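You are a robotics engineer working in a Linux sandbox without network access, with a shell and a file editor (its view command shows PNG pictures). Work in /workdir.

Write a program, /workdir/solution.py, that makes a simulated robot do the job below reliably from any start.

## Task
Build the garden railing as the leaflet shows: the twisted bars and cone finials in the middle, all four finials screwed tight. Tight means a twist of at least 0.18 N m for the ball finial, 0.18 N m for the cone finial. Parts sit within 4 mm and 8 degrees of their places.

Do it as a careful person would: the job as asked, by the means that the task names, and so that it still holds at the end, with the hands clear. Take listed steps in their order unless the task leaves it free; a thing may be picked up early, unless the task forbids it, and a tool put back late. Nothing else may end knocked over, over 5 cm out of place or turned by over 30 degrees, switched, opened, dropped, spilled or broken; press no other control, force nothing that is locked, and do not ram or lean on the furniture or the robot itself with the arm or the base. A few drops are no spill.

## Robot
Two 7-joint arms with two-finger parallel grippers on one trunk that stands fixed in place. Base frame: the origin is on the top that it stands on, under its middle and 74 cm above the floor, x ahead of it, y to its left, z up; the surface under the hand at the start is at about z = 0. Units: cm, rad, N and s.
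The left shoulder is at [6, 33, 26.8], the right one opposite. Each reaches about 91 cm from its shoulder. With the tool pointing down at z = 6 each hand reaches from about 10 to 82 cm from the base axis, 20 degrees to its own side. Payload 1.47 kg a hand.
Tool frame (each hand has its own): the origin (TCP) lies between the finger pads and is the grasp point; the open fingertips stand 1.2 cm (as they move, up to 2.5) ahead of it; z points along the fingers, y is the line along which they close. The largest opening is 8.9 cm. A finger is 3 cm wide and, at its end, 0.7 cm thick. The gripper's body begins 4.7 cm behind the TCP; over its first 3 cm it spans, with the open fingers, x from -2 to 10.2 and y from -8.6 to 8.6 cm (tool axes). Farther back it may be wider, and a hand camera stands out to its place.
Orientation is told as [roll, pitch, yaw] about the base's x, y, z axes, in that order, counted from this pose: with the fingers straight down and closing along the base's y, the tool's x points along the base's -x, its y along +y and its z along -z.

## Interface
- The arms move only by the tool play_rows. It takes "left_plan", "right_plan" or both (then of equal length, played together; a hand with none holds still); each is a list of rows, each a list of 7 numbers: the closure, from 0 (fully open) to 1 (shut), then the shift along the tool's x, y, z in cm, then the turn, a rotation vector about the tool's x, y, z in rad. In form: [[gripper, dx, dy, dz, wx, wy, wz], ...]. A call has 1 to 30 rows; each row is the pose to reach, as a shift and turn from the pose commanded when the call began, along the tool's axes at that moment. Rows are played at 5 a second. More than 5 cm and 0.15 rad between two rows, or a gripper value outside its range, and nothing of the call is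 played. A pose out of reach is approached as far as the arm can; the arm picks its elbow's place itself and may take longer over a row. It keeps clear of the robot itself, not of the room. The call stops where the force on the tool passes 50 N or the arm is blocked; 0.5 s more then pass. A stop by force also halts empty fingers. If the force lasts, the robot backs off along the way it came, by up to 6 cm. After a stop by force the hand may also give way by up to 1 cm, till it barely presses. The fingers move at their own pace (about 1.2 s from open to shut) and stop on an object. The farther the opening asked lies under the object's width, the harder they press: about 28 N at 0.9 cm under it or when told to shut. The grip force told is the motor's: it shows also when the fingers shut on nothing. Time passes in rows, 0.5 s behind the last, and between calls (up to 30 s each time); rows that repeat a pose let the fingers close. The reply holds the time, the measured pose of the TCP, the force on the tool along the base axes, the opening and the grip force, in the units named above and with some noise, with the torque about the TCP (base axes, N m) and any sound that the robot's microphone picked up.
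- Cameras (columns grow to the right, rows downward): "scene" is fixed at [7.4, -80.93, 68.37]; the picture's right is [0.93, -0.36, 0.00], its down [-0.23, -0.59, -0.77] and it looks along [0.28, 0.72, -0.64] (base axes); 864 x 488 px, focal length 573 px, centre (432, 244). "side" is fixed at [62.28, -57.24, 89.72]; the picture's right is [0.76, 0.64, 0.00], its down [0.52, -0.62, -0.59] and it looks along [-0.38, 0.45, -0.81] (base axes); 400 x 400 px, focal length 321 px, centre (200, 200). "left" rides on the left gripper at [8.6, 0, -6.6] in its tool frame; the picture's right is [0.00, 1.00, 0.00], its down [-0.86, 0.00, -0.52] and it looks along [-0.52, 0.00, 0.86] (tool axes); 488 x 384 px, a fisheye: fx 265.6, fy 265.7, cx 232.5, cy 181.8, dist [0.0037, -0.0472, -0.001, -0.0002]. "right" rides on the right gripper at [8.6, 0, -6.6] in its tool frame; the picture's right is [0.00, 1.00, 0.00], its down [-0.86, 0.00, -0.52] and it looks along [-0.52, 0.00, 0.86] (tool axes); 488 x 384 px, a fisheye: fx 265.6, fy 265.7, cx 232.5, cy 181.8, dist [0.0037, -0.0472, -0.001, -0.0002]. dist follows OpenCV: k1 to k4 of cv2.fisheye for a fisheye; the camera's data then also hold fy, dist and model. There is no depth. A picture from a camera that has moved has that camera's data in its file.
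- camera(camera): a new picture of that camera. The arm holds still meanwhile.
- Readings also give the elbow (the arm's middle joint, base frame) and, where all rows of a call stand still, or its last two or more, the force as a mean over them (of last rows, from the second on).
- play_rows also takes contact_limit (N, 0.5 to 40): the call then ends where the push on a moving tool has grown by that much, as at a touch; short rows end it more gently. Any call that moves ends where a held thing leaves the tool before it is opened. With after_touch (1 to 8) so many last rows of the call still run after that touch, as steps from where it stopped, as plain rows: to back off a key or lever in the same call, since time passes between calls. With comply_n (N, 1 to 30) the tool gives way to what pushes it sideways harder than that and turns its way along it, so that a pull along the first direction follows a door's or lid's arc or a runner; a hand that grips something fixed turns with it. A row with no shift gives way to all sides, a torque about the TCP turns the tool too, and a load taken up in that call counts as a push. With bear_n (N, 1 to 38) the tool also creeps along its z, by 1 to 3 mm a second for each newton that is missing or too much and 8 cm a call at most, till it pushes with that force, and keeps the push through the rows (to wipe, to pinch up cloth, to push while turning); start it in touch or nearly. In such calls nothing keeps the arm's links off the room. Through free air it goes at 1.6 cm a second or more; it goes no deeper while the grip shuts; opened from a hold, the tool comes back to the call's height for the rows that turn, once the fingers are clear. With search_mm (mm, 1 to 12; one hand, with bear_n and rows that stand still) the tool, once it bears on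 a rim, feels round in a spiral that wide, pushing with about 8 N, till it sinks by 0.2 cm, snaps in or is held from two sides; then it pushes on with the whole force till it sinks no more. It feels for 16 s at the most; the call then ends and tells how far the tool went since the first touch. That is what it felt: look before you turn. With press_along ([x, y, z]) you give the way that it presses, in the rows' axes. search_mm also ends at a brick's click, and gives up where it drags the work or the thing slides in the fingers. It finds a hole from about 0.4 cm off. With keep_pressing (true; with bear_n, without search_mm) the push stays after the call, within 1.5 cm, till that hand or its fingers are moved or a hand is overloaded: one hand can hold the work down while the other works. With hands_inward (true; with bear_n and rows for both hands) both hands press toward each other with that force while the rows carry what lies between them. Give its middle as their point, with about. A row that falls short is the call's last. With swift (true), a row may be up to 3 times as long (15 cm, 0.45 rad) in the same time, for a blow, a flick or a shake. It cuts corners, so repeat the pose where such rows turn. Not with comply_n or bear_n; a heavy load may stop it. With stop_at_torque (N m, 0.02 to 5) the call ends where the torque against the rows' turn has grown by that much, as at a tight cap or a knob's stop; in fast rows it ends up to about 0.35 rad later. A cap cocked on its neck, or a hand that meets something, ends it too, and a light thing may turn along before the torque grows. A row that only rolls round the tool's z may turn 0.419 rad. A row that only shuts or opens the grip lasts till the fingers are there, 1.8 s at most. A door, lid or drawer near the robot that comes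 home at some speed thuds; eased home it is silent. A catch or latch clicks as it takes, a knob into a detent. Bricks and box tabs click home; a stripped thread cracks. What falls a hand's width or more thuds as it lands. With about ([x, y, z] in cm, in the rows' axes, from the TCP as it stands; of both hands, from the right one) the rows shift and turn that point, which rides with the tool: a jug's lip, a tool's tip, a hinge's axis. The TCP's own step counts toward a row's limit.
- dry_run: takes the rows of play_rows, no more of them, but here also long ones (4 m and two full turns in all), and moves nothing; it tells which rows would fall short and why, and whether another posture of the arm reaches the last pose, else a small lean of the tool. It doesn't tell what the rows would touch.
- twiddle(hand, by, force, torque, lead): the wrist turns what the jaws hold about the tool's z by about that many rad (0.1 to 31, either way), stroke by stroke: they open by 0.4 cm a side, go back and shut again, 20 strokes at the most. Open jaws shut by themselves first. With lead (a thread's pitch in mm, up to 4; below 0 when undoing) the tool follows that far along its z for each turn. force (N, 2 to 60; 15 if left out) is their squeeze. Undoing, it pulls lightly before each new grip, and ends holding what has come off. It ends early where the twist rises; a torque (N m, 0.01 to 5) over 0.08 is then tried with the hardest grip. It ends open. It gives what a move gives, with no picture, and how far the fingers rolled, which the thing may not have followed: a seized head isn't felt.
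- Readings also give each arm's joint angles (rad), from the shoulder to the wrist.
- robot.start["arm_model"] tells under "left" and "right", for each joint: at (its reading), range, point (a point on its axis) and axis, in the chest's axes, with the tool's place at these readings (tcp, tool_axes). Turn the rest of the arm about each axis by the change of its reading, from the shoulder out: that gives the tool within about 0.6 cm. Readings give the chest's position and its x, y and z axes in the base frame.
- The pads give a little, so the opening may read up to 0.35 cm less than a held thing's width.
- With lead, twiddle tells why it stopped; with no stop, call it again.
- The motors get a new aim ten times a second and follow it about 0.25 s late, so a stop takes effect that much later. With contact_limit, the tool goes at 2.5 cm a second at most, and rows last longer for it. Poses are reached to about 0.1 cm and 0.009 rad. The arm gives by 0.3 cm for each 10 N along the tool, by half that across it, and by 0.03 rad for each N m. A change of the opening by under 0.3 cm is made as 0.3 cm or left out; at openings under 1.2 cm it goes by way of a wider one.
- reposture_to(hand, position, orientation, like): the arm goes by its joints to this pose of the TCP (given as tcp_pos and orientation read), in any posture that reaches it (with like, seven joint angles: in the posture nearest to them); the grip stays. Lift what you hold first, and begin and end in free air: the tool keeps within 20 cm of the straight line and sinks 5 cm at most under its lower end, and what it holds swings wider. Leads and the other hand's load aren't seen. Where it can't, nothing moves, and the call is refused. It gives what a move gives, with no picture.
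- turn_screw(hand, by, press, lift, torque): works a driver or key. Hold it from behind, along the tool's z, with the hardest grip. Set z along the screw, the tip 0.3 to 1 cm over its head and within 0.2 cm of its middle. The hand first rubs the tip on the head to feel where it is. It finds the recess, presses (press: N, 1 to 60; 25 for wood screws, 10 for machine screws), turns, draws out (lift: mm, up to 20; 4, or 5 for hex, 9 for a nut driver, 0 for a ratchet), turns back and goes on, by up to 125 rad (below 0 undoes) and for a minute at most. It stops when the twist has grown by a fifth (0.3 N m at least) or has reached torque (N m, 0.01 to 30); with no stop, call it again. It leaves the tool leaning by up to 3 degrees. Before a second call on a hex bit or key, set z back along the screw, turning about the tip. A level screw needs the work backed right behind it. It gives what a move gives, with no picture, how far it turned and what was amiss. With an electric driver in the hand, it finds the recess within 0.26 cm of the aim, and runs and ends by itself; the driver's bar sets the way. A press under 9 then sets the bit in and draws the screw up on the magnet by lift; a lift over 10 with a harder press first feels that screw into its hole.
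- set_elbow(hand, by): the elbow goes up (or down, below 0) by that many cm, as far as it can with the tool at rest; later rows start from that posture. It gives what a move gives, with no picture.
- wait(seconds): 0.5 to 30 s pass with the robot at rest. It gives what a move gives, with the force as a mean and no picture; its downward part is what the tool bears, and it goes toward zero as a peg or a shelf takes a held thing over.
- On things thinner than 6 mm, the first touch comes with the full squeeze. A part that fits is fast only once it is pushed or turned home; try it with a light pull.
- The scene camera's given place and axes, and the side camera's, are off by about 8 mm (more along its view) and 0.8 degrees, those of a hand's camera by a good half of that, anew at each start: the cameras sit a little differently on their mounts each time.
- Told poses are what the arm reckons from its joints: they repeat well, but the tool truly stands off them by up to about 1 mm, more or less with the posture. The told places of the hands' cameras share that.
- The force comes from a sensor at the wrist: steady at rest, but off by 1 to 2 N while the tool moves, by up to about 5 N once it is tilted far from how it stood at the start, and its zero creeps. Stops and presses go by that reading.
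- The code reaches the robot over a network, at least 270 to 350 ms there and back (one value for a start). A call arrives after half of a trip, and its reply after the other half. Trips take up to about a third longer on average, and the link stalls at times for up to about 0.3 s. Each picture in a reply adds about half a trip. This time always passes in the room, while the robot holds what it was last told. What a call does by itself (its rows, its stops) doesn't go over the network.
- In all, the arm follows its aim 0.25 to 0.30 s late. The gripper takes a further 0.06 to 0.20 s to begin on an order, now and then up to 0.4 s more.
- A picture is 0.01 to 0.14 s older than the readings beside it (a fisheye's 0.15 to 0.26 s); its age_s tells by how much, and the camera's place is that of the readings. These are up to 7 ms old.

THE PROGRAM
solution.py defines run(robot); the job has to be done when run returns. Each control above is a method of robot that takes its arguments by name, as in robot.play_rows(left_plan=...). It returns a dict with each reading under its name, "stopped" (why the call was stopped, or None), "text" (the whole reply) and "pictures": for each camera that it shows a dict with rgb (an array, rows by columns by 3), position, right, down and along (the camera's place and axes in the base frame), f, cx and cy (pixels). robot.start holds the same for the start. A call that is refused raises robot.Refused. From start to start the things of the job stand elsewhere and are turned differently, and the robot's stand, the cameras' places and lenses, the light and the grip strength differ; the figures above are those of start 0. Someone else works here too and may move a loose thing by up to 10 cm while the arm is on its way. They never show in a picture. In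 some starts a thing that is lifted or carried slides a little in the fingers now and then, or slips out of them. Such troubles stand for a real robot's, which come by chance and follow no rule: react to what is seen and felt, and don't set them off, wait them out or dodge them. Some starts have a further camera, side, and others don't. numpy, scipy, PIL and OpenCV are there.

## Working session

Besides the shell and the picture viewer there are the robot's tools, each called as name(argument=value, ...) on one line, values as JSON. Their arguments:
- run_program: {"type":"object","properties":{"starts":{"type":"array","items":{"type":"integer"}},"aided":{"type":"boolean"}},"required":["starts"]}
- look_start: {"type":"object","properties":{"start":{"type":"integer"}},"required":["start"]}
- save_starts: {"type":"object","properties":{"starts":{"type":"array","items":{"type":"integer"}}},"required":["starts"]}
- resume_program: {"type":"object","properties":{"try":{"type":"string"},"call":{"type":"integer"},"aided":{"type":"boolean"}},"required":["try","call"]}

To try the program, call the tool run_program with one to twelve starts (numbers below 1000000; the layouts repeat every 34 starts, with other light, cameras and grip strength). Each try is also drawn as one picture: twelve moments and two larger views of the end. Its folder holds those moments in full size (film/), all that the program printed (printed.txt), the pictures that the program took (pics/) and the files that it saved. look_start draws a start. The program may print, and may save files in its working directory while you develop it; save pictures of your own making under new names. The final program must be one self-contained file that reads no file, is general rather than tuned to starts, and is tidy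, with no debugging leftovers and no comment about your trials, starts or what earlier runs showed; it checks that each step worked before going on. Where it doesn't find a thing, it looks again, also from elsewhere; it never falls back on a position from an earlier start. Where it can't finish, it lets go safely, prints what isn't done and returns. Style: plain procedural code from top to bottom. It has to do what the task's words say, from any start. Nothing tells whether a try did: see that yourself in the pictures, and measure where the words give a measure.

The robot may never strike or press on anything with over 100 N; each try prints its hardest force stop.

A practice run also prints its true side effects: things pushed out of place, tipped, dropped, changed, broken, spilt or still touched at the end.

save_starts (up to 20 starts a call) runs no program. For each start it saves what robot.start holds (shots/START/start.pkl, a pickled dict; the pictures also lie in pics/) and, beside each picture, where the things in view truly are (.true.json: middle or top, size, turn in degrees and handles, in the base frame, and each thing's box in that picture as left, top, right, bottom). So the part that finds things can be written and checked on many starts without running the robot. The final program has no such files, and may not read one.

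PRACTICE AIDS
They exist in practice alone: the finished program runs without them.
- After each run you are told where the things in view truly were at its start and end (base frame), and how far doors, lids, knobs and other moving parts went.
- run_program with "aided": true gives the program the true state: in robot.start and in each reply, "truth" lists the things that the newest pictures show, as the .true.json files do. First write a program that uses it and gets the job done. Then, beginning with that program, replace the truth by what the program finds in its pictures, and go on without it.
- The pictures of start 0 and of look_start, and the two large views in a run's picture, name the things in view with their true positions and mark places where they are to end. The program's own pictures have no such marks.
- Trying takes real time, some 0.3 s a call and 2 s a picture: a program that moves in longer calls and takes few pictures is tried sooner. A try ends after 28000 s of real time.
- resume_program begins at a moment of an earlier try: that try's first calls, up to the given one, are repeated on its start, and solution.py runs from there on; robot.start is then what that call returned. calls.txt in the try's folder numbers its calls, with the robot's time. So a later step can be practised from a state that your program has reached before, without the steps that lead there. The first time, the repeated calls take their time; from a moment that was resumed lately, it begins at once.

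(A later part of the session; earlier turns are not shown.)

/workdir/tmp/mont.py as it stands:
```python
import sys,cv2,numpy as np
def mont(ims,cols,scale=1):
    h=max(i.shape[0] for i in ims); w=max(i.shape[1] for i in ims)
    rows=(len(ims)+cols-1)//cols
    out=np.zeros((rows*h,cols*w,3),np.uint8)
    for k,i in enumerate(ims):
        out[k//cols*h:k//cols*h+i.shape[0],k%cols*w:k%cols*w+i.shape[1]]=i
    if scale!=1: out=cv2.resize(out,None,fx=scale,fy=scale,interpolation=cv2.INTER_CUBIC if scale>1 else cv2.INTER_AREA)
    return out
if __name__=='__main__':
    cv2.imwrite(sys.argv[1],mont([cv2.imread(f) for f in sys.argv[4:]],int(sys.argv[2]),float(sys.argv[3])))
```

```bash
cd /workdir; sed -n 331,655p dev/p5_steps.py
```

```text
def held_height(hold):
    return held_pose(hold)[2, 3]


def lower(hold, height, step=0.08, limit=2.5):
    """Lowers the held part till its foot is at this height. Returns whether it touched something before."""
    hand = hold["hand"]
    touched = slide(hand, raised(S["aim"][hand], height - held_height(hold)), step=step, contact_limit=limit)
    check_hold()
    return bool(touched)


def lift(hold, height):
    slide(hold["hand"], raised(S["aim"][hold["hand"]], height - held_height(hold)), step=1.0)
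    check_hold()


def shift_to(hold, spot, height, step=0.1):
    """Shifts the held part till its foot is over the spot at this height. Returns whether it touched something before."""
    miss = np.r_[spot, height] - held_pose(hold)[:3, 3]
    touched = slide(hold["hand"], shifted(S["aim"][hold["hand"]], miss), step=step, contact_limit=3)
    check_hold()
    return bool(touched)


def measure_held(hold, views):
    """Fits the part's pose in the fingers anew, leaving its height as it is."""
    kind, tool = hold["kind"], views[0]["tool"]
    views = [without(view, drawn(S["things"])) for view in views]
    about, back = hold["held"] @ pose((0, 0, hold["height"])), pose((0, 0, -hold["height"]))

    def attempt(depth, pitch):
        x, quality = fit(lambda x: [(view, view["tool"] @ nudged(about, x) @ back) for view in views], SHAPES[kind],
                         (0.3, 0.3, depth, 0.01, pitch, 0.01 if kind in RAILS else 1e-4))
        debug("held", kind, x, round(quality, 2))
        return x, quality

    x, quality = attempt(0.3 if kind in PROFILES or kind in RAILS else 1e-4, 0.05)
    if abs(x[2]) < 0.4 or hold.get("gauged"):
        x, quality = attempt(1e-4, 0.05 if kind not in PROFILES or abs(x[4]) > 0.07 else 0.003)
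    if quality > 0.25:
        hold["held"] = nudged(about, x) @ back


def measure_seat(hold, views, x):
    """Fits the railing anew, and returns the frame of the foot as it is best taken for this seat."""
    kind = hold["kind"]
    views = [without(view, [(SHAPES[kind], view["tool"] @ hold["held"])]) for view in views]
    if not find_railing(views):
        raise Astray("the railing is not where it was")
    if kind in BARS:
        return fit_pose([without(view, drawn(besides(S["foot"]))) for view in views], SHAPES["foot"], foot(),
                        (0.2, 0.2, 0, 0, 0, 0.02), (3, 2, 2))[0]
    if kind in FINIALS:
        top = joined([(SHAPES[thing["kind"]], thing["seat"]) for thing in built() if thing["kind"] not in BARS])
        found, quality = fit_pose(views, top, foot(), (0.15, 0.15, 0, 0, 0, 0.01), (3, 2, 2))
        debug("top", (inverse(foot()) @ found)[:2, 3], round(quality, 2))
        return found
    shifts = []
    for place in (-4, 4) if kind in RAILS else (x,):
        pin = foot() @ pose((place, 0, SOCKET_FLOOR))
        found, quality = fit_pose(views, SHAPES["pin"], pin, (0.15, 0.15, 0, 0, 0, 0), (4, 3, 2, 2))
        debug("pin", (inverse(pin) @ found)[:2, 3], round(quality, 2))
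        shifts += [found[:3, 3] - pin[:3, 3]] * (quality > 0.4)
    return shifted(foot(), np.mean(shifts, 0)) if shifts else foot()


def sight(hold, x, spin):
    """Looks at the held part and its seat from two sides. Returns the seat."""
    hand, kind, views = hold["hand"], hold["kind"], []
    for spot in sightings(foot() @ flat_pose(x, 0, hover_z(kind), spin) @ inverse(hold["held"])):
        slide(hand, spot)
        pause()
        views.append(look(hand))
    check_hold()
    measure_held(hold, views)
    return measure_seat(hold, views, x) @ flat_pose(x, 0, SEAT_Z[kind], spin)


def come_over(hold, seat, entry):
    """Brings the held part's foot down to just over the rim of a seat. Returns whether it touched something before."""
    hand = hold["hand"]
    slide(hand, raised(seat, max(held_height(hold), entry + 1.3) - seat[2, 3]) @ inverse(hold["held"]))
    for height, step in ((entry + 0.9, 0.2), (entry + 0.3, 0.1)):
        if shift_to(hold, seat[:2, 3], height, step):
            return True
    debug("over", (inverse(seat) @ held_pose(hold))[:2, 3])
    return False


def gauge(hold, seat):
    """Touches the rim of the seat with the part, a little off its middle, to learn how low the part is in the fingers."""
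    hand, entry = hold["hand"], entry_z(hold["kind"])
    across = S["aim"][hand][:3, 1]
    aside = across * np.copysign(0.9 if hold["kind"] in BARS else 0.6, across @ (foot() - seat)[:3, 3])
    if come_over(hold, shifted(seat, aside), entry):
        lift(hold, held_height(hold) + 0.5)
    if lower(hold, min(held_height(hold) - 1.0, entry - 0.6), 0.06, 2):
        slid = held_height(hold) - entry
        debug("gauge", round(slid, 2), reading(hand, "contact_force"))
        hold.update(held=shifted(hold["held"], -slid * tool_now(hand)[2, :3]), gauged=True)
    lift(hold, hover_z(hold["kind"]))


def press(hold, rolls=(0, 0, 0), **how):
    """Bears down on the held part while it is turned about its axis by these angles."""
    hand, part = hold["hand"], S["aim"][hold["hand"]] @ hold["held"]
    play(hand, [part @ flat_pose(0, 0, 0, roll) @ inverse(hold["held"]) for roll in rolls],
         bear_n=5, press_along=[float(v) for v in -S["aim"][hand][2, :3]], **how)
    say(f"press {held_height(hold):.2f}", hand)
    check_hold()


def hop_in(hold, seat, entry):
    """Sets a bar's end lightly on one spot after another, the likeliest first, till it goes into the hole."""
    spots = np.stack(np.meshgrid(*[np.linspace(-0.4, 0.4, 33)] * 2), -1)
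    chance = sum(weight * np.exp(-0.5 * (spots ** 2).sum(2) / spread ** 2) for weight, spread in ((1, 0.07), (0.06, 0.16)))
    for _ in range(14):
        if entry - 0.45 < held_height(hold) < entry - 0.15:
            lower(hold, entry - 0.8, limit=5)
        if held_height(hold) < entry - 0.45:
            return
        chance[abs(spots - (inverse(seat) @ held_pose(hold))[:2, 3]).max(2) < 0.06] *= 0.1
        aim = spots[np.unravel_index(cv2.blur(chance, (5, 5)).argmax(), chance.shape)]
        chance[abs(spots - aim).max(2) < 0.06] *= 0.6
        lift(hold, entry + 0.8)
        shift_to(hold, apply(seat, (*aim, 0))[:2], entry + 0.3)
        lower(hold, entry - 0.8)
        debug("hop", aim, (inverse(seat) @ held_pose(hold))[:2, 3], round(held_height(hold) - entry, 2))


def enter(hold, seat, entry):
    """Lowers the held part over the rim of its seat, feeling for the way in if need be. Returns whether it went in."""
    kind = hold["kind"]
    inside = entry - (0.11 if kind in FINIALS else 0.45)
    early = come_over(hold, seat, entry)
    tr(kind, seat[:3, 3])
    if not early:
        lower(hold, entry - 0.8, 0.06 if kind in FINIALS else 0.08)
    say(f"in {held_height(hold) - entry:.2f}", hold["hand"])
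    if early or held_height(hold) > entry + 0.3:
        hold["gauged"] = False
        return False
    if kind in BARS:
        hop_in(hold, seat, entry)
    elif held_height(hold) > inside:
        press(hold, search_mm=3)
    return held_height(hold) < inside


def push_home(hold):
    """Lowers a part that has entered its seat as far as it goes. Returns whether that is all the way."""
    kind = hold["kind"]
    wiggle = np.array([1, 0, -1, 0, 1, 0, -1, 0]) * (0.01 if kind in RAILS else 0.1)
    for help_it in ({"search_mm": 2}, {"rolls": wiggle}, None):
        lower(hold, SEAT_Z[kind] - 0.4, 0.2, 5)
        say(f"down {held_height(hold) - SEAT_Z[kind]:.2f}", hold["hand"])
        if held_height(hold) < SEAT_Z[kind] + 0.35:
            return True
        if help_it:
            press(hold, **help_it)
    return False


def screw(hold):
    """Turns a finial that sits on its pin until it twice resists the full twist. Returns whether it did."""
    hand, kind, stops = hold["hand"], hold["kind"], 0
    axis, yaw = held_pose(hold)[:2, 3], heading(-tool_now(hand)[:2, 0])
    height = TURNING_TIPS[kind] + tip_ahead(hold["width"])
    label("screw")
    for _ in range(16):
        reply = keep(S["robot"].twiddle(hand=hand, by=6.2, force=15, torque=TWIST, lead=0.1))
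        S["aim"][hand], S["closure"][hand], S["hold"] = tool_now(hand), 1 - gap_now(hand) / OPEN, None
        say("twiddle", hand)
        look(hand)
        tr(kind, np.r_[axis, 21])
        if reply["stopped"] and "torque asked" not in reply["stopped"]:
            return False
        stops = stops + 1 if reply["stopped"] else 0
        if stops == 2:
            return True
        slide(hand, tool_pose((*axis, height + 0.3), yaw), step=0.2, contact_limit=6)
        slide(hand, raised(S["aim"][hand], height + 0.08 * stops - tool_now(hand)[2, 3]), step=0.1, contact_limit=6)
    return False


def inspect(kind, x):
    """Looks at a seat from the side. Returns the pose of the part that is there, or None."""
    model, best = SHAPES[kind], (None, 0.36)
    if kind in BARS:
        model = dict(model, points=np.maximum(model["points"], (-1, -1, 9)))
    label("check " + kind)
    yaws = sorted(heading(foot()[:3, 1]) + np.array([0, 0.5, -0.5, np.pi, np.pi + 0.5, np.pi - 0.5]),
                  key=lambda yaw: abs(wrap(yaw - heading(-S["aim"][S["busy"]][:2, 0]))))
    for first in (0, 3):
        for view in view_of(apply(foot(), (x, 0, 18)), (22, 27, 33), np.roll(yaws, first), (-0.3, 0)):
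            best = max([best, *seat_fits(view, kind, model, x)], key=lambda entry: entry[1])
        tr(kind, apply(foot(), (x, 0, SEAT_Z[kind])))
        if best[0] is not None:
            break
    return best[0]


def seat_fits(view, kind, model, x):
    """Poses and merits of a part that is in its seat, or stuck above it."""
    fit_railing([without(view, [(SHAPES[kind], foot() @ pose((x, 0, SEAT_Z[kind])))])], foot())
    fits = []
    for rise in (0, 0.7, 1.4, 2.1, 2.8, 3.5):
        frame, quality = fit_pose([view], model, foot() @ pose((x, 0, SEAT_Z[kind] + rise)),
                                  (0.05, 0.05, 0.3, 0, 0.02 * (kind in RAILS), 0), (4, 3, 2, 2))
        fits.append((frame, quality - 0.1 * (rise > 0)))
    debug("check", kind, [(round(frame[2, 3] - SEAT_Z[kind], 2), round(quality, 2)) for frame, quality in fits])
    return fits


def put(hold, x):
    """Carries the held part to its seat, fixes it there and lets go. Returns whether it felt right."""
    hand, kind = hold["hand"], hold["kind"]
    label("put " + kind)
    option = carry(hold, seatings(kind, hold["held"], x))
    for attempt in range(5):
        before = foot()
        seat = sight(hold, x, option["spin"])
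        if apart(before, foot())[0] > 1.5:
            option = carry(hold, seatings(kind, hold["held"], x))
            continue
        if not hold.get("gauged") and (attempt or kind in BARS + FINIALS):
            gauge(hold, seat)
            seat = sight(hold, x, option["spin"])
        seat = seat @ flat_pose(0, 0, 0, (0, 0, 0.07, -0.07, 0)[attempt] * (kind in BARS))
        if enter(hold, seat, entry_z(kind)):
            break
        lift(hold, hover_z(kind))
    else:
        blame(option)
        raise Astray(f"the {NAMES[kind]} does not go in")
    fixed = screw(hold) if kind in FINIALS else push_home(hold)
    release(hold, 1.6)
    hold["thing"]["pose"] = seat
    slide(hand, raised(S["aim"][hand], PIN_TOP + 9.5 - S["aim"][hand][2, 3]))
    return fixed


def confirm(thing, x, fixed):
    """Checks a part that was put in its seat, and counts it as built if it is right. Returns whether it is."""
    kind = thing["kind"]
    found = inspect(kind, x)
    if found is None:
        print(f"The {NAMES[kind]} does not show in its seat; looking for it on the table.")
        survey(kind)
        if not missing(kind):
            return False
        if not fixed:
            raise Stuck(f"a {NAMES[kind]} is lost")
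        found = foot() @ pose((x, 0, SEAT_Z[kind]))
        S["things"].append(thing)
    thing["pose"] = found
    if abs(found[2, 3] - SEAT_Z[kind]) < (0.6 if fixed else 0.3) and (fixed or kind not in FINIALS):
        thing["seat"] = flat_pose(x, 0, SEAT_Z[kind], 0)
        move_foot(foot())
    elif kind in FINIALS:
        raise Stuck(f"the {NAMES[kind]} does not get tight")
    return "seat" in thing


# ---------------------------------------------------------------- the job

def build_in(kind, x):
    """Does one step of the leaflet, looking the table over again whenever something has gone astray."""
    stale = False
    for _ in range(20):
        try:
            if stale or not loose(kind):
                survey(kind)
                stale = False
            if not loose(kind):
                raise Stuck(f"no loose {NAMES[kind]} is found")
            thing, plan = plan_step(kind, x)
            debug("PLAN", kind, x, plan["hand"], round(plan["score"], 1), plan["cost"], "places" in plan, thing["pose"][:3, 3])
            hold = take(thing, plan)
            if hold and "places" in hold:
                set_down(hold)
            elif hold and confirm(thing, x, put(hold, x)):
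                return
        except Astray as trouble:
            print(f"{trouble}; looking again")
            debug("ASTRAY", trouble)
            dev_count()
            give_back()
            stale = True
    raise Stuck(f"the {NAMES[kind]} cannot be fitted")


def get_bearings():
    for _ in range(3):
        try:
            return first_survey()
        except Astray as trouble:
            print(f"{trouble}; looking again")
    raise Stuck("the foot rail is not found")


def run(robot):
    robot = Spy(robot)
    S.clear()
    S.update(robot=robot, reply=robot.start, arm={}, things=[], room=[], failed=[], hold=None, busy="left", dice=np.random.default_rng(0),
             mount={hand: np.zeros(6) for hand in HANDS}, parked=dict.fromkeys(HANDS, False), closure=dict.fromkeys(HANDS, 0.0))
    S["aim"] = {hand: tool_now(hand) for hand in HANDS}
    load_arms(robot.start)
    todo = list(STEPS)
    try:
        get_bearings()
        while todo:
            build_in(*todo[0])
            del todo[0]
        print("The railing is built and all four finials are tight.")
    except Stuck as trouble:
        give_back()
        print(f"Stopped: {trouble}. Not done: {', '.join(NAMES[kind] for kind, _ in todo)}.")
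    finally:
        dev_save()
    for hand in (S["busy"], other(S["busy"])):
        park(hand)
```

```bash
cd /workdir; cat tmp/lg.sh; cat tmp/env.py; cat tmp/pics.py; cat tmp/t17.py; ls runs | tail -20; du -sh runs; df -h . | tail -1
```

```text
#!/bin/bash
# lg.sh run_start from to [width]
grep -v -e identify -e parked -e "] rail " -e "] block" -e "] bar " -e calibrate /workdir/runs/$1/log.txt | sed 's/np.float64//g; s/  */ /g' | awk -F'[][ ]' -v a=${2:-0} -v b=${3:-99999} '$2>=a && $2<=b' | cut -c1-${4:-170}
import sys,pickle
sys.path.insert(0,'/workdir/tmp')
src=''.join(open(f'/workdir/dev/{n}').read() for n in open('/workdir/dev/parts.txt').read().split())
exec(src)
from mont import mont
def load(run):
    d=pickle.load(open(f'/workdir/runs/{run}/data.pkl' if not run.endswith('pkl') else run,'rb')); S.clear(); S.update(d['S'])
    import glob
    files=[f for f in sorted(glob.glob(f'/workdir/runs/{run}/pics/*.png'),key=lambda f:int(f.split('/')[-1].split('_')[0])) if not f.split('/')[-1].startswith('000')]
    for p,f in zip(d['pics'],files): p['file']=f
    return d
def rgb_of(p): return p['rgb'] if 'rgb' in p else cv2.imread(p['file'])[:,:,::-1].copy()
def view_of(p):
    v=dict(p,rgb=rgb_of(p)); v['image']=cv2.GaussianBlur(np.float32(v['rgb']),(0,0),.6); v['free']=np.ones(v['image'].shape[:2],np.uint8)
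    if v['hand']: remount(v)
    return v
def overlay(v,items,box=None,sc=3,g=.7):
    x0,y0,x1,y1=box or (0,0,v['rgb'].shape[1],v['rgb'].shape[0])
    im=np.uint8(255*(v['rgb'][y0:y1,x0:x1,::-1]/255.)**g); im=cv2.resize(im,None,fx=sc,fy=sc,interpolation=cv2.INTER_CUBIC)
    for it in items:
        if isinstance(it,np.ndarray): px=project(v,it)
        else:
            m=outline(v,apply(it[1],it[0]['points']),it[0])
            if not m: continue
            px=m[3]
        for p in px:
            q=((p-(x0,y0)+.5)*sc-.5)
            if abs(q).max()<1e4: cv2.circle(im,(int(q[0]*16),int(q[1]*16)),16,(0,255,0),-1,cv2.LINE_AA,4)
    return im
def save(ims,cols): cv2.imwrite('/workdir/tmp/a.png',mont(ims,cols,1))
def truths(d):
    allt={}
    for T in [d['start'].get('truth',[])]+[p['truth'] or [] for p in d['pics']]:
        for t in T: allt[t['name'],tuple(np.round(np.array(t['centre'])/2)) if t['name'] not in ('foot rail','railing leaflet','bar block','rail rest') else 0]=t
    out=[]
    for t in allt.values():
        if not any(u['name']==t['name'] and norm(np.array(u['centre'])-t['centre'])<1 for u in out): out.append(t)
    return out
SURVEY=[136,137,138,139,140,141,142,144,145,153,157,158]
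KIND={'foot rail':'foot','plain bar':'plain','twisted bar':'twisted','copper knuckle':'knuckle','straight rail':'straight','scrolled rail':'scrolled','ball finial':'ball','cone finial':'cone','bar block':'block','rail rest':'rest','railing leaflet':'leaflet'}
HALF={'foot':2.3,'plain':9.5,'twisted':9.5,'knuckle':1.5,'straight':.4,'scrolled':1.6,'ball':1.95,'cone':2.75,'block':2,'rest':.6,'leaflet':13.3}
LOG=[]
def debug(*a): LOG.append(a)
def offline_survey(run):
    d=load(run); S.update(things=[],edges=(100,-90,75),failed=[],busy='left',parked=dict.fromkeys(HANDS,True),mount={h:np.zeros(6) for h in HANDS})
    views=[view_of(p) for p in d['pics'][:8] if p['label']=='over']
    frame, score = match(charter([unblocked(view) for view in views]), TEMPLATES["leaflet"], outside([]), 2 * np.pi, 120)
    S["things"].append({"kind": "leaflet", "pose": frame}); chart = charter([unblocked(view) for view in views]); S["edges"] = table_edges(chart)
    S["foot"] = {"kind": "foot", "pose": match(chart, TEMPLATES["foot"], outside([]))[0]}; S["things"].append(S["foot"])
    calibrate(views); take_stock(views); S["room"] = fence(*S["edges"]); return d,views
exec(open('/workdir/tmp/env.py').read())
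import re
d=load(sys.argv[1]); ims=[]
box=tuple(map(int,sys.argv[5].split(','))) if len(sys.argv)>5 else (0,0,488,384); g=float(sys.argv[6]) if len(sys.argv)>6 else .8
sel=sys.argv[2]
for i,p in enumerate(d['pics']):
    if (i in eval(f'list(np.r_[{sel}])') if re.match(r'^[\d,:]+$',sel) else re.search(sel,p['label'])):
        im=np.uint8(255*(rgb_of(p)[box[1]:box[3],box[0]:box[2],::-1]/255.)**g); im=cv2.resize(im,None,fx=float(sys.argv[4]),fy=float(sys.argv[4]),interpolation=cv2.INTER_AREA if float(sys.argv[4])<1 else cv2.INTER_CUBIC)
        cv2.putText(im,f"{i} {p['hand'][0]} {p['label']}",(3,14),0,.5,(0,0,255),1); ims.append(im)
save(ims,int(sys.argv[3]))
import re,glob,sys
for f in sorted(sum([glob.glob(f'runs/{r}_start*/log.txt') for r in sys.argv[1:]],[])):
    out=[];kind=None;t0=0
    for l in open(f):
        m=re.match(r'\[(\d+) p\d+\] (.*)',l)
        if not m: continue
        t,l=int(m[1]),m[2]
        if l.startswith('PLAN'): kind=l.split()[1][:2]+l.split()[3][0]
        if l.startswith('grip'): out.append(kind);t0=t
        if l.startswith('gauge') and abs(float(l.split()[1]))>.25: out[-1]+=f'~{float(l.split()[1]):.1f}'
        if l.startswith('ASTRAY') and 'left the' in l: out[-1]+=f'!{t-t0}s'
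    print(f.split('/')[1],' '.join(out))
013_start153
013_start157
013_start158
014_start136
014_start137
014_start139
014_start140
014_start141
014_start144
014_start153
014_start158
015_start0
016_start170
016_start175
016_start176
016_start180
016_start187
016_start192
016_start195
016_start201
1.6G	runs
/dev/vda        252G  3.2G   78G   4% /
```

```bash
cd /workdir; grep -v -E "identify|parked|bar (tw|pl)|railing|  TRUE" runs/016_start192/log.txt | cut -c1-170 | grep -E "stock|PLAN|ASTRAY|twist |in -?[0-9]|gauge|check|hop" | head -120
```

```text
[90 p17] stock lea[ 66.5 -21.2   0. ] foo[ 25.5 -18.3   0. ] blo[39.  17.9 -0. ] twi[37.5 25.1  0.8] pla[38.3 20.4  0.8] twi[39.5 15.7  0.8] pla[40.2 10.6  0.8] str[ 38.9
[105 p19] twist [ 0.136 -0.021  0.144 -0.297]
[105 p19] PLAN twisted -4.0 right 6.5 0 False [37.699 25.38   0.8  ]
[160 p22] gauge 0.04 [ 0.   0.4 -1.6]
[180 p24] in -0.78 [25.26, -22.22, 20.04] [-0.002, 0.019, -0.084] F [0.0, 0.7, -1.5] gap 0.8
[190 p25] check twisted [(np.float64(-0.17), 0.69), (np.float64(0.29), 0.37), (np.float64(1.52), 0.53), (np.float64(1.72), 0.5), (np.float64(2.85), 0.22), (np.float64(3.3
[190 p25] PLAN twisted 4.0 right 7.1 0 False [39.306 15.533  0.8  ]
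[232 p28] gauge 0.05 [-0.2  0.3 -1.3]
[252 p30] in -0.83 [26.07, -14.41, 19.96] [0.004, 0.023, -0.086] F [-0.3, 0.9, -1.7] gap 0.8
[261 p31] check twisted [(np.float64(-0.11), 0.68), (np.float64(0.19), 0.58), (np.float64(1.41), 0.44), (np.float64(1.88), 0.42), (np.float64(2.74), 0.26), (np.float64(3.
[261 p31] PLAN plain -12.0 right 6.4 0 False [40.264 10.632  0.8  ]
[304 p34] gauge 0.02 [ 0.1  0.6 -1.9]
[323 p36] in -0.01 [24.6, -30.16, 20.75] [0.007, 0.063, 3.056] F [0.0, 0.2, -0.8] gap 0.8
[328 p36] hop [-0.025 -0.05 ] [-0.076 -0.006] 0.01
[334 p36] hop [ 0.05  -0.075] [ 0.065 -0.047] -0.05
[339 p36] hop [-0.025  0.125] [0.031 0.043] 0.01
[344 p36] hop [-0.05 -0.1 ] [-0.058 -0.095] 0.0
[350 p36] hop [0.15 0.05] [0.091 0.048] -0.04
[355 p36] hop [-0.1    0.075] [-0.154  0.088] 0.02
[361 p36] hop [0.025 0.175] [-0.005  0.231] 0.0
[366 p36] hop [-0.175 -0.05 ] [-0.25 -0.08] 0.03
[371 p36] hop [ 0.075 -0.175] [ 0.035 -0.159] -0.04
[377 p36] hop [-0.025  0.1  ] [-0.038  0.027] 0.02
[382 p36] hop [ 0.175 -0.075] [ 0.151 -0.11 ] -0.03
[387 p36] hop [0.1   0.175] [0.06  0.176] 0.01
[393 p36] hop [-0.15  -0.025] [-0.187  0.005] 0.01
[398 p36] hop [-0.1  -0.15] [-0.112 -0.17 ] -0.01
[417 p38] in -0.02 [24.49, -30.25, 20.74] [-0.002, 0.089, 3.061] F [-0.1, 0.2, -1.6] gap 0.8
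[423 p38] hop [0.05 0.  ] [0.011 0.05 ] 0.01
[428 p38] hop [ 0.    -0.075] [-0.037 -0.094] 0.01
[433 p38] hop [ 0.075 -0.05 ] [ 0.112 -0.072] -0.01
[439 p38] hop [0.125 0.05 ] [0.104 0.017] -0.03
[444 p38] hop [-0.025  0.125] [-0.058  0.155] 0.0
[450 p38] hop [-0.125 -0.05 ] [-0.1   -0.059] 0.01
[455 p38] hop [ 0.025 -0.075] [-0.021 -0.043] 0.01
[460 p38] hop [0.075 0.15 ] [0.007 0.1  ] -0.02
[466 p38] hop [-0.15   0.075] [-0.161  0.066] 0.01
[471 p38] hop [ 0.05  -0.175] [ 0.027 -0.139] -0.02
[477 p38] hop [0.125 0.15 ] [0.094 0.137] -0.01
[482 p38] hop [-0.1   -0.175] [-0.069 -0.077] -0.01
[488 p38] hop [ 0.225 -0.025] [ 0.159 -0.011] -0.02
[494 p38] hop [-0.225 -0.05 ] [-0.268  0.027] 0.0
[512 p40] in 0.01 [24.39, -30.09, 20.77] [0.007, 0.11, 3.131] F [0.1, 0.6, -1.5] gap 0.8
[518 p40] hop [0.  0.1] [-0.05  0.08] 0.01
[523 p40] hop [0.075 0.025] [0.06  0.062] -0.01
[528 p40] hop [-0.075 -0.05 ] [-0.058 -0.07 ] -0.01
[534 p40] hop [ 0.075 -0.05 ] [ 0.051 -0.059] -0.01
[539 p40] hop [-0.125  0.025] [-0.15   0.039] -0.01
[544 p40] hop [ 0.025 -0.175] [-0.006 -0.249] 0.01
[550 p40] hop [0.175 0.   ] [0.181 0.023] -0.01
[555 p40] hop [0.075 0.15 ] [0.089 0.182] 0.01
[561 p40] hop [-0.175 -0.075] [-0.168 -0.081] 0.0
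[566 p40] hop [ 0.075 -0.125] [ 0.001 -0.059] -0.04
[572 p40] hop [-0.025  0.175] [-0.051  0.16 ] 0.0
[577 p40] hop [ 0.125 -0.1  ] [ 0.102 -0.078] -0.01
[582 p40] hop [-0.05  -0.175] [-0.097 -0.21 ] 0.0
[588 p40] hop [-0.175  0.15 ] [-0.181  0.129] 0.01
[607 p42] in 0.01 [24.41, -30.07, 20.77] [0.003, 0.107, 2.995] F [0.0, 0.1, -1.7] gap 0.8
[612 p42] hop [0.   0.05] [-0.018  0.022] 0.0
[617 p42] hop [0.1 0. ] [0.162 0.078] -0.03
[622 p42] hop [0.05 0.05] [ 0.114 -0.048] -0.03
[628 p42] hop [-0.125 -0.025] [-0.145 -0.023] -0.03
[633 p42] hop [0.025 0.1  ] [0.048 0.053] -0.01
[639 p42] hop [-0.075  0.1  ] [-0.064  0.181] -0.02
[644 p42] hop [-0.05 -0.1 ] [-0.077 -0.079] -0.01
[649 p42] hop [-0.1   0.05] [-0.144  0.038] 0.01
[655 p42] hop [0.05  0.175] [0.037 0.138] 0.01
[660 p42] hop [ 0.05  -0.125] [ 0.097 -0.093] -0.03
[666 p42] hop [-0.025 -0.2  ] [-0.019 -0.263] 0.01
[671 p42] hop [ 0.225 -0.05 ] [ 0.176 -0.081] -0.01
[677 p42] hop [-0.125 -0.15 ] [-0.187 -0.218] 0.0
[682 p42] hop [-0.075  0.05 ] [-0.021  0.042] -0.03
[701 p44] in 0.00 [24.29, -30.15, 20.75] [0.003, 0.145, 3.055] F [-0.2, -0.1, -2.1] gap 0.8
[707 p44] hop [0.075 0.   ] [ 0.113 -0.02 ] -0.04
[712 p44] hop [ 0.   -0.05] [-0.005 -0.05 ] -0.02
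[717 p44] hop [0.    0.075] [0.037 0.054] 0.01
[723 p44] hop [-0.075  0.1  ] [-0.076  0.085] -0.02
[728 p44] hop [-0.125 -0.05 ] [-0.138 -0.01 ] -0.01
[734 p44] hop [-0.025 -0.125] [-0.015 -0.171] -0.02
[739 p44] hop [0.075 0.1  ] [0.04  0.145] 0.02
[745 p44] hop [ 0.1  -0.15] [ 0.125 -0.16 ] -0.02
[750 p44] hop [-0.125 -0.125] [-0.206 -0.166] 0.0
[756 p44] hop [0.15  0.075] [0.197 0.067] -0.03
[761 p44] hop [-0.075  0.2  ] [-0.035  0.199] 0.0
[767 p44] hop [-0.2    0.075] [-0.253  0.024] -0.02
[772 p44] hop [-0.1   -0.125] [-0.123 -0.069] 0.01
[778 p44] hop [ 0.225 -0.05 ] [ 0.224 -0.021] -0.04
[780 p44] ASTRAY the plain bar does not go in
[802 p44] in -0.04 [40.38, 10.25, 20.11] [-0.002, 0.142, -1.375] F [-0.1, 0.1, -2.0] gap 0.8
[807 p44] hop [ 0.    -0.075] [-0.005 -0.054] -0.03
[813 p44] hop [-0.125  0.   ] [-0.127  0.02 ] -0.03
[819 p44] hop [0.125 0.   ] [ 0.146 -0.012] -0.05
[824 p44] hop [0.025 0.075] [-0.022  0.15 ] -0.03
[830 p44] hop [-0.075 -0.1  ] [-0.144 -0.069] -0.03
[835 p44] hop [ 0.075 -0.075] [ 0.179 -0.049] -0.04
[841 p44] hop [0.1 0.1] [0.069 0.134] -0.04
[846 p44] hop [ 0.05  -0.125] [ 0.051 -0.168] -0.01
[852 p44] hop [0.025 0.   ] [ 0.05  -0.015] -0.04
[858 p44] hop [-0.075 -0.125] [-0.061 -0.167] 0.0
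[863 p44] hop [-0.15  0.15] [-0.116  0.078] -0.03
[869 p44] hop [0.15 0.1 ] [0.153 0.098] -0.03
[875 p44] hop [ 0.125 -0.125] [ 0.143 -0.165] -0.02
[880 p44] hop [-0.05 -0.05] [-0.003 -0.044] -0.04
[916 p52] lying bar [42.  2.] 3.3 plain 0.89 0.67
[916 p52] stock lea[ 66.5 -21.2   0. ] foo[ 25.6 -18.3  -0. ] res[ 38.9 -42.1   0. ] blo[38.9 18.  -0. ] pla[38.4 20.4  0.8] str[ 39.  -42.1   1.2] scr[ 50.5 -30.9  -0.1]
[916 p52] PLAN plain -12.0 right 6.3 0 False [40.528  9.245  4.929]
[970 p56] gauge -0.07 [ 0.4 -0.2 -0.7]
[989 p58] in -0.01 [26.34, -30.39, 14.13] [0.005, -1.271, 3.054] F [0.2, 0.4, -0.4] gap 1.22
[994 p58] hop [0.05 0.  ] [0.009 0.004] 0.01
[999 p58] hop [-0.025  0.1  ] [0.021 0.107] -0.01
[1004 p58] hop [ 0.075 -0.05 ] [ 0.07  -0.131] -0.0
[1010 p58] hop [-0.1    0.025] [-0.069  0.078] -0.01
[1015 p58] hop [-0.05 -0.1 ] [-0.154 -0.09 ] 0.01
[1020 p58] hop [0.125 0.   ] [ 0.091 -0.018] -0.01
[1026 p58] hop [-0.05 -0.15] [-0.029 -0.151] -0.01
[1031 p58] hop [0.15 0.1 ] [0.05  0.109] -0.02
[1036 p58] hop [-0.15   0.025] [-0.183  0.018] -0.0
[1042 p58] hop [-0.05  0.2 ] [-0.045  0.161] 0.02
[1047 p58] hop [0.175 0.05 ] [0.114 0.063] -0.0
[1052 p58] hop [ 0.2   -0.075] [0.27  0.015] -0.18
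```

```bash
cd /workdir; grep -v -E "parked|hop" runs/016_start192/log.txt | sed 's/np.float64//g' | cut -c1-400 | awk -F'[][ ]' '$2>=1040' | grep -E "stock|PLAN|ASTRAY|identify|TRUE|refit" | cut -c1-330 | tail -60;  grep -E "stock" runs/016_start192/log.txt | head -2 | cut -c1-700; grep identify runs/016_start192/log.txt | sed -n '1,40p' | cut -c1-200 | grep "'bl'\|'bs'"
```

```text
[1612 p100]    TRUE scrolled rail [50.4, -30.8, 1.6] [0.0, 3.2] -89.0 0
[1638 p102]    TRUE scrolled rail [25.5, -18.3, 22.0] [20.4, 23.6] -95.0 0
[1650 p103]    TRUE scrolled rail [25.6, -18.3, 20.1] [18.5, 21.7] -95.0 0
[1650 p103] PLAN cone -4.0 right 6.3 0 False [13.915  8.339  0.   ]
[1660 p104] refit cone [ 0.093 -0.038  0.   ] 0.0 0.39 0.86
[1660 p104] identify [('cs', 0.72), ('cl', 0.56), ('cl', 0.51)]
[1660 p104] PLAN cone -4.0 right 6.4 0 False [14.014  8.301  0.   ]
[1665 p105] refit cone [ 0.043 -0.048  0.   ] 0.0 0.42 0.87
[1668 p106] refit cone [ 0.018 -0.017  0.   ] 0.0 0.46 0.81
[1668 p106]    TRUE cone finial [25.3, 5.0, 1.2] [-0.6, 2.9] 142.0 101
[1708 p110]    TRUE cone finial [25.3, 5.0, 1.2] [-0.6, 2.9] 142.0 101
[1730 p111]    TRUE cone finial [25.3, 5.0, 1.2] [-0.6, 2.9] 142.0 101
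[1760 p112]    TRUE cone finial [25.3, 5.0, 1.2] [-0.6, 2.9] 142.0 101
[1789 p113]    TRUE cone finial [25.3, 5.0, 1.2] [-0.6, 2.9] 142.0 101
[1817 p114]    TRUE cone finial [25.3, 5.0, 1.2] [-0.6, 2.9] 142.0 101
[1847 p115]    TRUE cone finial [25.3, 5.0, 1.2] [-0.6, 2.9] 142.0 101
[1876 p116]    TRUE cone finial [25.3, 5.0, 1.2] [-0.6, 2.9] 142.0 101
[1911 p117]    TRUE cone finial [25.3, 5.0, 1.2] [-0.6, 2.9] 142.0 101
[1927 p118]    TRUE cone finial [25.3, 5.0, 1.2] [-0.6, 2.9] 142.0 101
[1932 p119]    TRUE cone finial [25.3, 5.0, 1.2] [-0.6, 2.9] 142.0 101
[1932 p119] PLAN cone 4.0 right 3.8 0 True [23.586  2.876  1.7  ]
[1941 p120] refit cone [0.145 0.057 0.   ] 1.76 0.74 0.87
[1945 p121] refit cone [ 0.037  0.059 -0.   ] 1.76 0.6 0.85
[1945 p121]    TRUE cone finial [25.3, 5.0, 1.2] [-0.6, 2.9] 142.0 101
[1976 p121] PLAN cone 4.0 right 6.9 0 False [ 42. -18.   0.]
[1985 p122] refit cone [-0.179 -0.048  0.   ] 0.0 0.79 0.9
[1988 p123] refit cone [-0.074 -0.014  0.   ] 0.0 0.6 0.93
[1988 p123]    TRUE cone finial [41.8, -18.0, 2.8] [0.0, 5.5] -30.0 0
[2029 p127]    TRUE cone finial [26.1, -14.2, 23.3] [20.6, 26.1] -65.0 1
[2061 p128]    TRUE cone finial [25.9, -14.2, 22.7] [19.9, 25.4] -61.0 0
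[2093 p129]    TRUE cone finial [25.9, -14.3, 22.5] [19.8, 25.3] -57.0 0
[2126 p130]    TRUE cone finial [25.9, -14.3, 22.4] [19.7, 25.2] -52.0 0
[2158 p131]    TRUE cone finial [25.9, -14.2, 22.3] [19.5, 25.1] -47.0 0
[2191 p132]    TRUE cone finial [25.9, -14.3, 22.2] [19.4, 24.9] -41.0 0
[2223 p133]    TRUE cone finial [25.9, -14.3, 22.1] [19.3, 24.8] -36.0 0
[2241 p134]    TRUE cone finial [25.9, -14.3, 22.0] [19.3, 24.8] -88.0 0
[2257 p135]    TRUE cone finial [25.9, -14.3, 22.0] [19.3, 24.8] -89.0 0
[2262 p136]    TRUE cone finial [25.9, -14.3, 22.0] [19.3, 24.8] -89.0 0
[2262 p136] PLAN ball -12.0 right 2.2 2.8 True [16.332 17.315  1.2  ]
[2278 p137] refit ball [-0.165 -0.291 -0.   ] 1.52 0.9 0.85
[2281 p138] refit ball [-0.121 -0.169 -0.   ] 1.52 0.68 0.65
[2281 p138]    TRUE ball finial [14.9, 16.1, 1.2] [-0.1, 2.6] -52.0 87
[2306 p138] PLAN ball -12.0 right 5.1 0 False [18. 10.  0.]
[2312 p139] refit ball [0.385 0.109 0.   ] 0.0 0.32 0.25
[2312 p139] identify [('bs', 0.89), ('bl', 0.64), ('bl', 0.6)]
[2312 p139] PLAN ball -12.0 right 5.1 0 False [17.81   8.818  0.   ]
[2317 p140] refit ball [0.024 0.018 0.   ] 0.0 0.83 0.91
[2320 p141] refit ball [ 0.001 -0.011  0.   ] 0.0 0.73 0.93
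[2320 p141]    TRUE ball finial [17.9, 8.8, 2.0] [0.0, 3.9] -85.0 0
[2363 p145]    TRUE ball finial [24.7, -30.2, 22.5] [20.6, 24.5] 90.0 0
[2384 p147]    TRUE ball finial [24.7, -30.2, 22.5] [20.5, 24.5] 98.0 0
[2422 p148]    TRUE ball finial [24.6, -30.3, 21.9] [19.9, 23.9] 108.0 0
[2454 p149]    TRUE ball finial [24.5, -30.3, 21.8] [19.8, 23.7] 112.0 0
[2487 p150]    TRUE ball finial [24.5, -30.3, 21.6] [19.7, 23.6] 116.0 0
[2519 p151]    TRUE ball finial [24.5, -30.3, 21.5] [19.6, 23.5] 120.0 0
[2552 p152]    TRUE ball finial [24.5, -30.3, 21.4] [19.4, 23.4] 125.0 0
[2585 p153]    TRUE ball finial [24.5, -30.3, 21.3] [19.3, 23.2] 131.0 0
[2605 p154]    TRUE ball finial [24.5, -30.3, 21.3] [19.3, 23.2] 67.0 0
[2627 p155]    TRUE ball finial [24.5, -30.3, 21.3] [19.3, 23.2] 67.0 0
[2632 p156]    TRUE ball finial [24.5, -30.3, 21.3] [19.3, 23.2] 67.0 0
[90 p17] stock lea[ 66.5 -21.2   0. ] foo[ 25.5 -18.3   0. ] blo[39.  17.9 -0. ] twi[37.5 25.1  0.8] pla[38.3 20.4  0.8] twi[39.5 15.7  0.8] pla[40.2 10.6  0.8] str[ 38.9 -42.1   1.2] scr[ 50.6 -30.7  -0.2] knu[ 33.1 -47.8  -0. ] knu[ 24.7 -38.9   0. ] knu[ 20.9 -52.7  -0. ] knu[  2.5 -22.2   0. ] con[23.6  3.   1.7]L bal[16.3 17.3  1.2]L bal[13.9  8.5 -0. ] con[18.5 23.8  1.7]L
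[916 p52] stock lea[ 66.5 -21.2   0. ] foo[ 25.6 -18.3  -0. ] res[ 38.9 -42.1   0. ] blo[38.9 18.  -0. ] pla[38.4 20.4  0.8] str[ 39.  -42.1   1.2] scr[ 50.5 -30.9  -0.1] knu[ 33.1 -47.9  -0. ] knu[ 24.8 -38.9   0. ] knu[ 20.2 -54.1   1.3]L knu[  2.7 -22.2  -0. ] bal[16.3 17.3  1.2]L con[13.9  8.3  0. ] con[23.6  2.9  1.7]L bal[  5.9 -89.8   1.2]L pla[40.5  9.2  4.9]L
[37 p8] identify [('cs', 0.71), ('cl', 0.45), ('cl', 0.47), ('bs', 0.73), ('bl', 0.53), ('bl', 0.51)]
[37 p8] identify [('cs', 0.53), ('cl', 0.76), ('cl', 0.6), ('bs', 0.5), ('bl', 0.64), ('bl', 0.56)]
[37 p8] identify [('cs', 0.53), ('cl', 0.58), ('cl', 0.48), ('bs', 0.49), ('bl', 0.74), ('bl', 0.54)]
[37 p8] identify [('cs', 0.45), ('cl', 0.72), ('cl', 0.57), ('bs', 0.44), ('bl', 0.65), ('bl', 0.55)]
[90 p17] identify [('cs', 0.58), ('cl', 0.82), ('cl', 0.58), ('bs', 0.53), ('bl', 0.67), ('bl', 0.62)]
[90 p17] identify [('cs', 0.49), ('cl', 0.61), ('cl', 0.48), ('bs', 0.46), ('bl', 0.77), ('bl', 0.54)]
[90 p17] identify [('cs', 0.74), ('cl', 0.52), ('cl', 0.55), ('bs', 0.83), ('bl', 0.57), ('bl', 0.52)]
[90 p17] identify [('cs', 0.44), ('cl', 0.71), ('cl', 0.59), ('bs', 0.42), ('bl', 0.66), ('bl', 0.51)]
[105 p19] identify [('cs', 0.58), ('cl', 0.82), ('cl', 0.58), ('bs', 0.53), ('bl', 0.66), ('bl', 0.62)]
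[105 p19] identify [('cs', 0.45), ('cl', 0.62), ('cl', 0.52), ('bs', 0.43), ('bl', 0.73), ('bl', 0.59)]
[105 p19] identify [('cs', 0.4), ('cl', 0.73), ('cl', 0.56), ('bs', 0.39), ('bl', 0.65), ('bl', 0.57)]
[105 p19] identify [('cs', 0.74), ('cl', 0.52), ('cl', 0.55), ('bs', 0.83), ('bl', 0.57), ('bl', 0.52)]
[916 p52] identify [('cs', 0.55), ('cl', 0.64), ('cl', 0.52), ('bs', 0.51), ('bl', 0.75), ('bl', 0.57)]
[916 p52] identify [('cs', 0.78), ('cl', 0.46), ('cl', 0.48), ('bs', 0.77), ('bl', 0.53), ('bl', 0.55)]
[916 p52] identify [('cs', 0.54), ('cl', 0.74), ('cl', 0.59), ('bs', 0.53), ('bl', 0.64), ('bl', 0.55)]
[916 p52] identify [('cs', 0.44), ('cl', 0.74), ('cl', 0.59), ('bs', 0.44), ('bl', 0.65), ('bl', 0.51)]
[916 p52] identify [('cs', 0.43), ('cl', 0.51), ('cl', 0.51), ('bs', 0.48), ('bl', 0.6), ('bl', 0.45)]
[2312 p139] identify [('bs', 0.89), ('bl', 0.64), ('bl', 0.6)]
```

```bash
cd /workdir; tmp/lg.sh 016_start187 0 9999 210 | grep -v hop | head -90; cat runs/016_start187/printed.txt
```

```text
[89 p20] stock lea[ 41.8 -36.6 0. ] foo[42. 15.6 0. ] blo[ 72.9 -15.3 0. ] twi[ 65.5 -13.6 0.8] pla[ 70.4 -14.8 0.8] twi[ 75. -15.9 0.8] pla[ 80.1 -17.1 0.8] str[24. -8.2 1.3] scr[ 6.6 16.5 0. ] knu[18.3 7.4 -0
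[107 p22] twist [-0.158 0.19 -0.205 0.277]
[107 p22] PLAN twisted -4.0 right 7.4 0 False [ 70.437 -14.926 0.8 ]
[119 p23] refit twisted [-0.081 0.067 0. ] 0.01 0.97 1
[122 p23] TRUE twisted bar [70.4, -14.7, 10.3] [0.8, 19.8] 167.0 0
[128 p23] grip [70.18, -14.72, 16.94] [-0.001, -0.009, -0.229] F [0.2, -0.1, 0.1] gap 0.8
[149 p25] held twisted [-0.094 -0.069 -0. 0. -0.014 -0. ] 0.91
[149 p25] held twisted [-0.094 -0.069 -0. 0. -0.014 -0. ] 0.91
[149 p25] railing [ 0.089 -0.06 ] 0.93
[158 p25] over [0.009 0.061]
[161 p25] MOVE [38.99, 15.15, 20.77] [0.002, 0.012, 1.737] F [-0.2, 0.1, -1.4] gap 0.8
[161 p25] gauge 0.03 [-0.2 0.1 -1.4]
[169 p27] held twisted [ 0.004 -0.036 -0. 0.002 -0.001 -0. ] 0.81
[169 p27] held twisted [ 0.004 -0.036 -0. 0.002 -0.001 -0. ] 0.81
[169 p27] railing [0.016 0.007] 0.85
[178 p27] over [-0.049 -0.003]
[178 p27] TRUE twisted bar [38.1, 15.0, 14.4] [4.9, 24.0] -81.0 2
[180 p27] MOVE [38.05, 15.06, 20.71] [-0.003, 0.019, 1.726] F [-0.4, 0.2, -1.4] gap 0.8
[180 p27] in -0.06 [38.05, 15.06, 20.71] [-0.003, 0.019, 1.726] F [-0.4, 0.2, -1.4] gap 0.8
[190 p27] MOVE [38.04, 15.17, 17.73] [-0.001, 0.021, 1.726] F [-0.5, 0.0, -1.6] gap 0.8
[190 p27] down 0.36 [38.04, 15.17, 17.73] [-0.001, 0.021, 1.726] F [-0.5, 0.0, -1.6] gap 0.8
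[208 p27] press 1.11 [37.91, 14.94, 17.28] [-0.012, 0.012, 1.709] F [0.1, 0.2, 2.9] gap 0.8 the right tool went since the first touch: [-0.15, -0.29, -0.47]
[209 p27] down -0.08 [37.93, 15.01, 17.29] [-0.012, 0.012, 1.709] F [-0.5, -0.4, 7.2] gap 0.8
[215 p28] railing [-0.03 0.039] 0.94
[215 p28] check twisted [((-0.07), 0.63), ((0.41), 0.4), ((1.14), 0.3), ((1.79), 0.38), ((2.13), 0.29), ((3.56), 0.15)]
[215 p28] TRUE twisted bar [38.1, 15.0, 10.7] [1.2, 20.2] -81.0 0
[215 p28] PLAN twisted 4.0 right 5.8 1.2 False [ 80.146 -17.1 0.8 ]
[222 p29] refit twisted [0.153 0.091 0. ] 0.01 0.85 1
[225 p29] TRUE twisted bar [80.1, -17.0, 10.3] [0.8, 19.8] 167.0 0
[231 p29] grip [80.22, -17.04, 17.41] [0.0, 0.311, 2.913] F [0.0, 0.1, 0.1] gap 0.8
[233 p29] MOVE [80.1, -17.03, 25.11] [0.0, 0.307, 2.913] F [-0.3, 0.0, -1.4] gap 0.8 right hand out of reach, approached as far as the arm can: row 9 (row 9: the arm is stretched; short by 1.0 cm and 0.0 rad)
[236 p29] MOVE [50.08, 14.09, 25.9] [0.005, 0.302, -1.445] F [-0.4, 0.4, 0.3] gap 0.0 heard: thud stopped (right hand): the held thing left the tool; the commanded pose is now the measured one
[236 p29] no route
[236 p29] ASTRAY the part has left the fingers
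[275 p37] railing [-0.046 -0.036] 0.87
[275 p37] lying bar [ 73.5 -20. ] 0.9 twisted 0.64 0.37
[275 p37] lying bar [49.5 18. ] 3.3 twisted 0.79 0.63
[275 p37] stock lea[ 41.8 -36.6 0. ] foo[42.1 15.6 -0. ] res[24. -8.2 0. ] blo[ 72.9 -15.3 0. ] pla[ 65.5 -13.7 0.8] pla[ 75.3 -15.9 0.8] str[24. -8.3 1.2] scr[ 6.7 16.4 0.1] knu[18.4 7.5 0. ] knu[8.8 0.5 0. ] 
the part has left the fingers; looking again
Stopped: neither hand can bring a twisted bar to its place. Not done: twisted bar, plain bar, plain bar, straight rail, knuckle, knuckle, knuckle, knuckle, scrolled rail, cone finial, cone finial, ball finial, ball finial.
real time 293 cpu 31 MB 219
```

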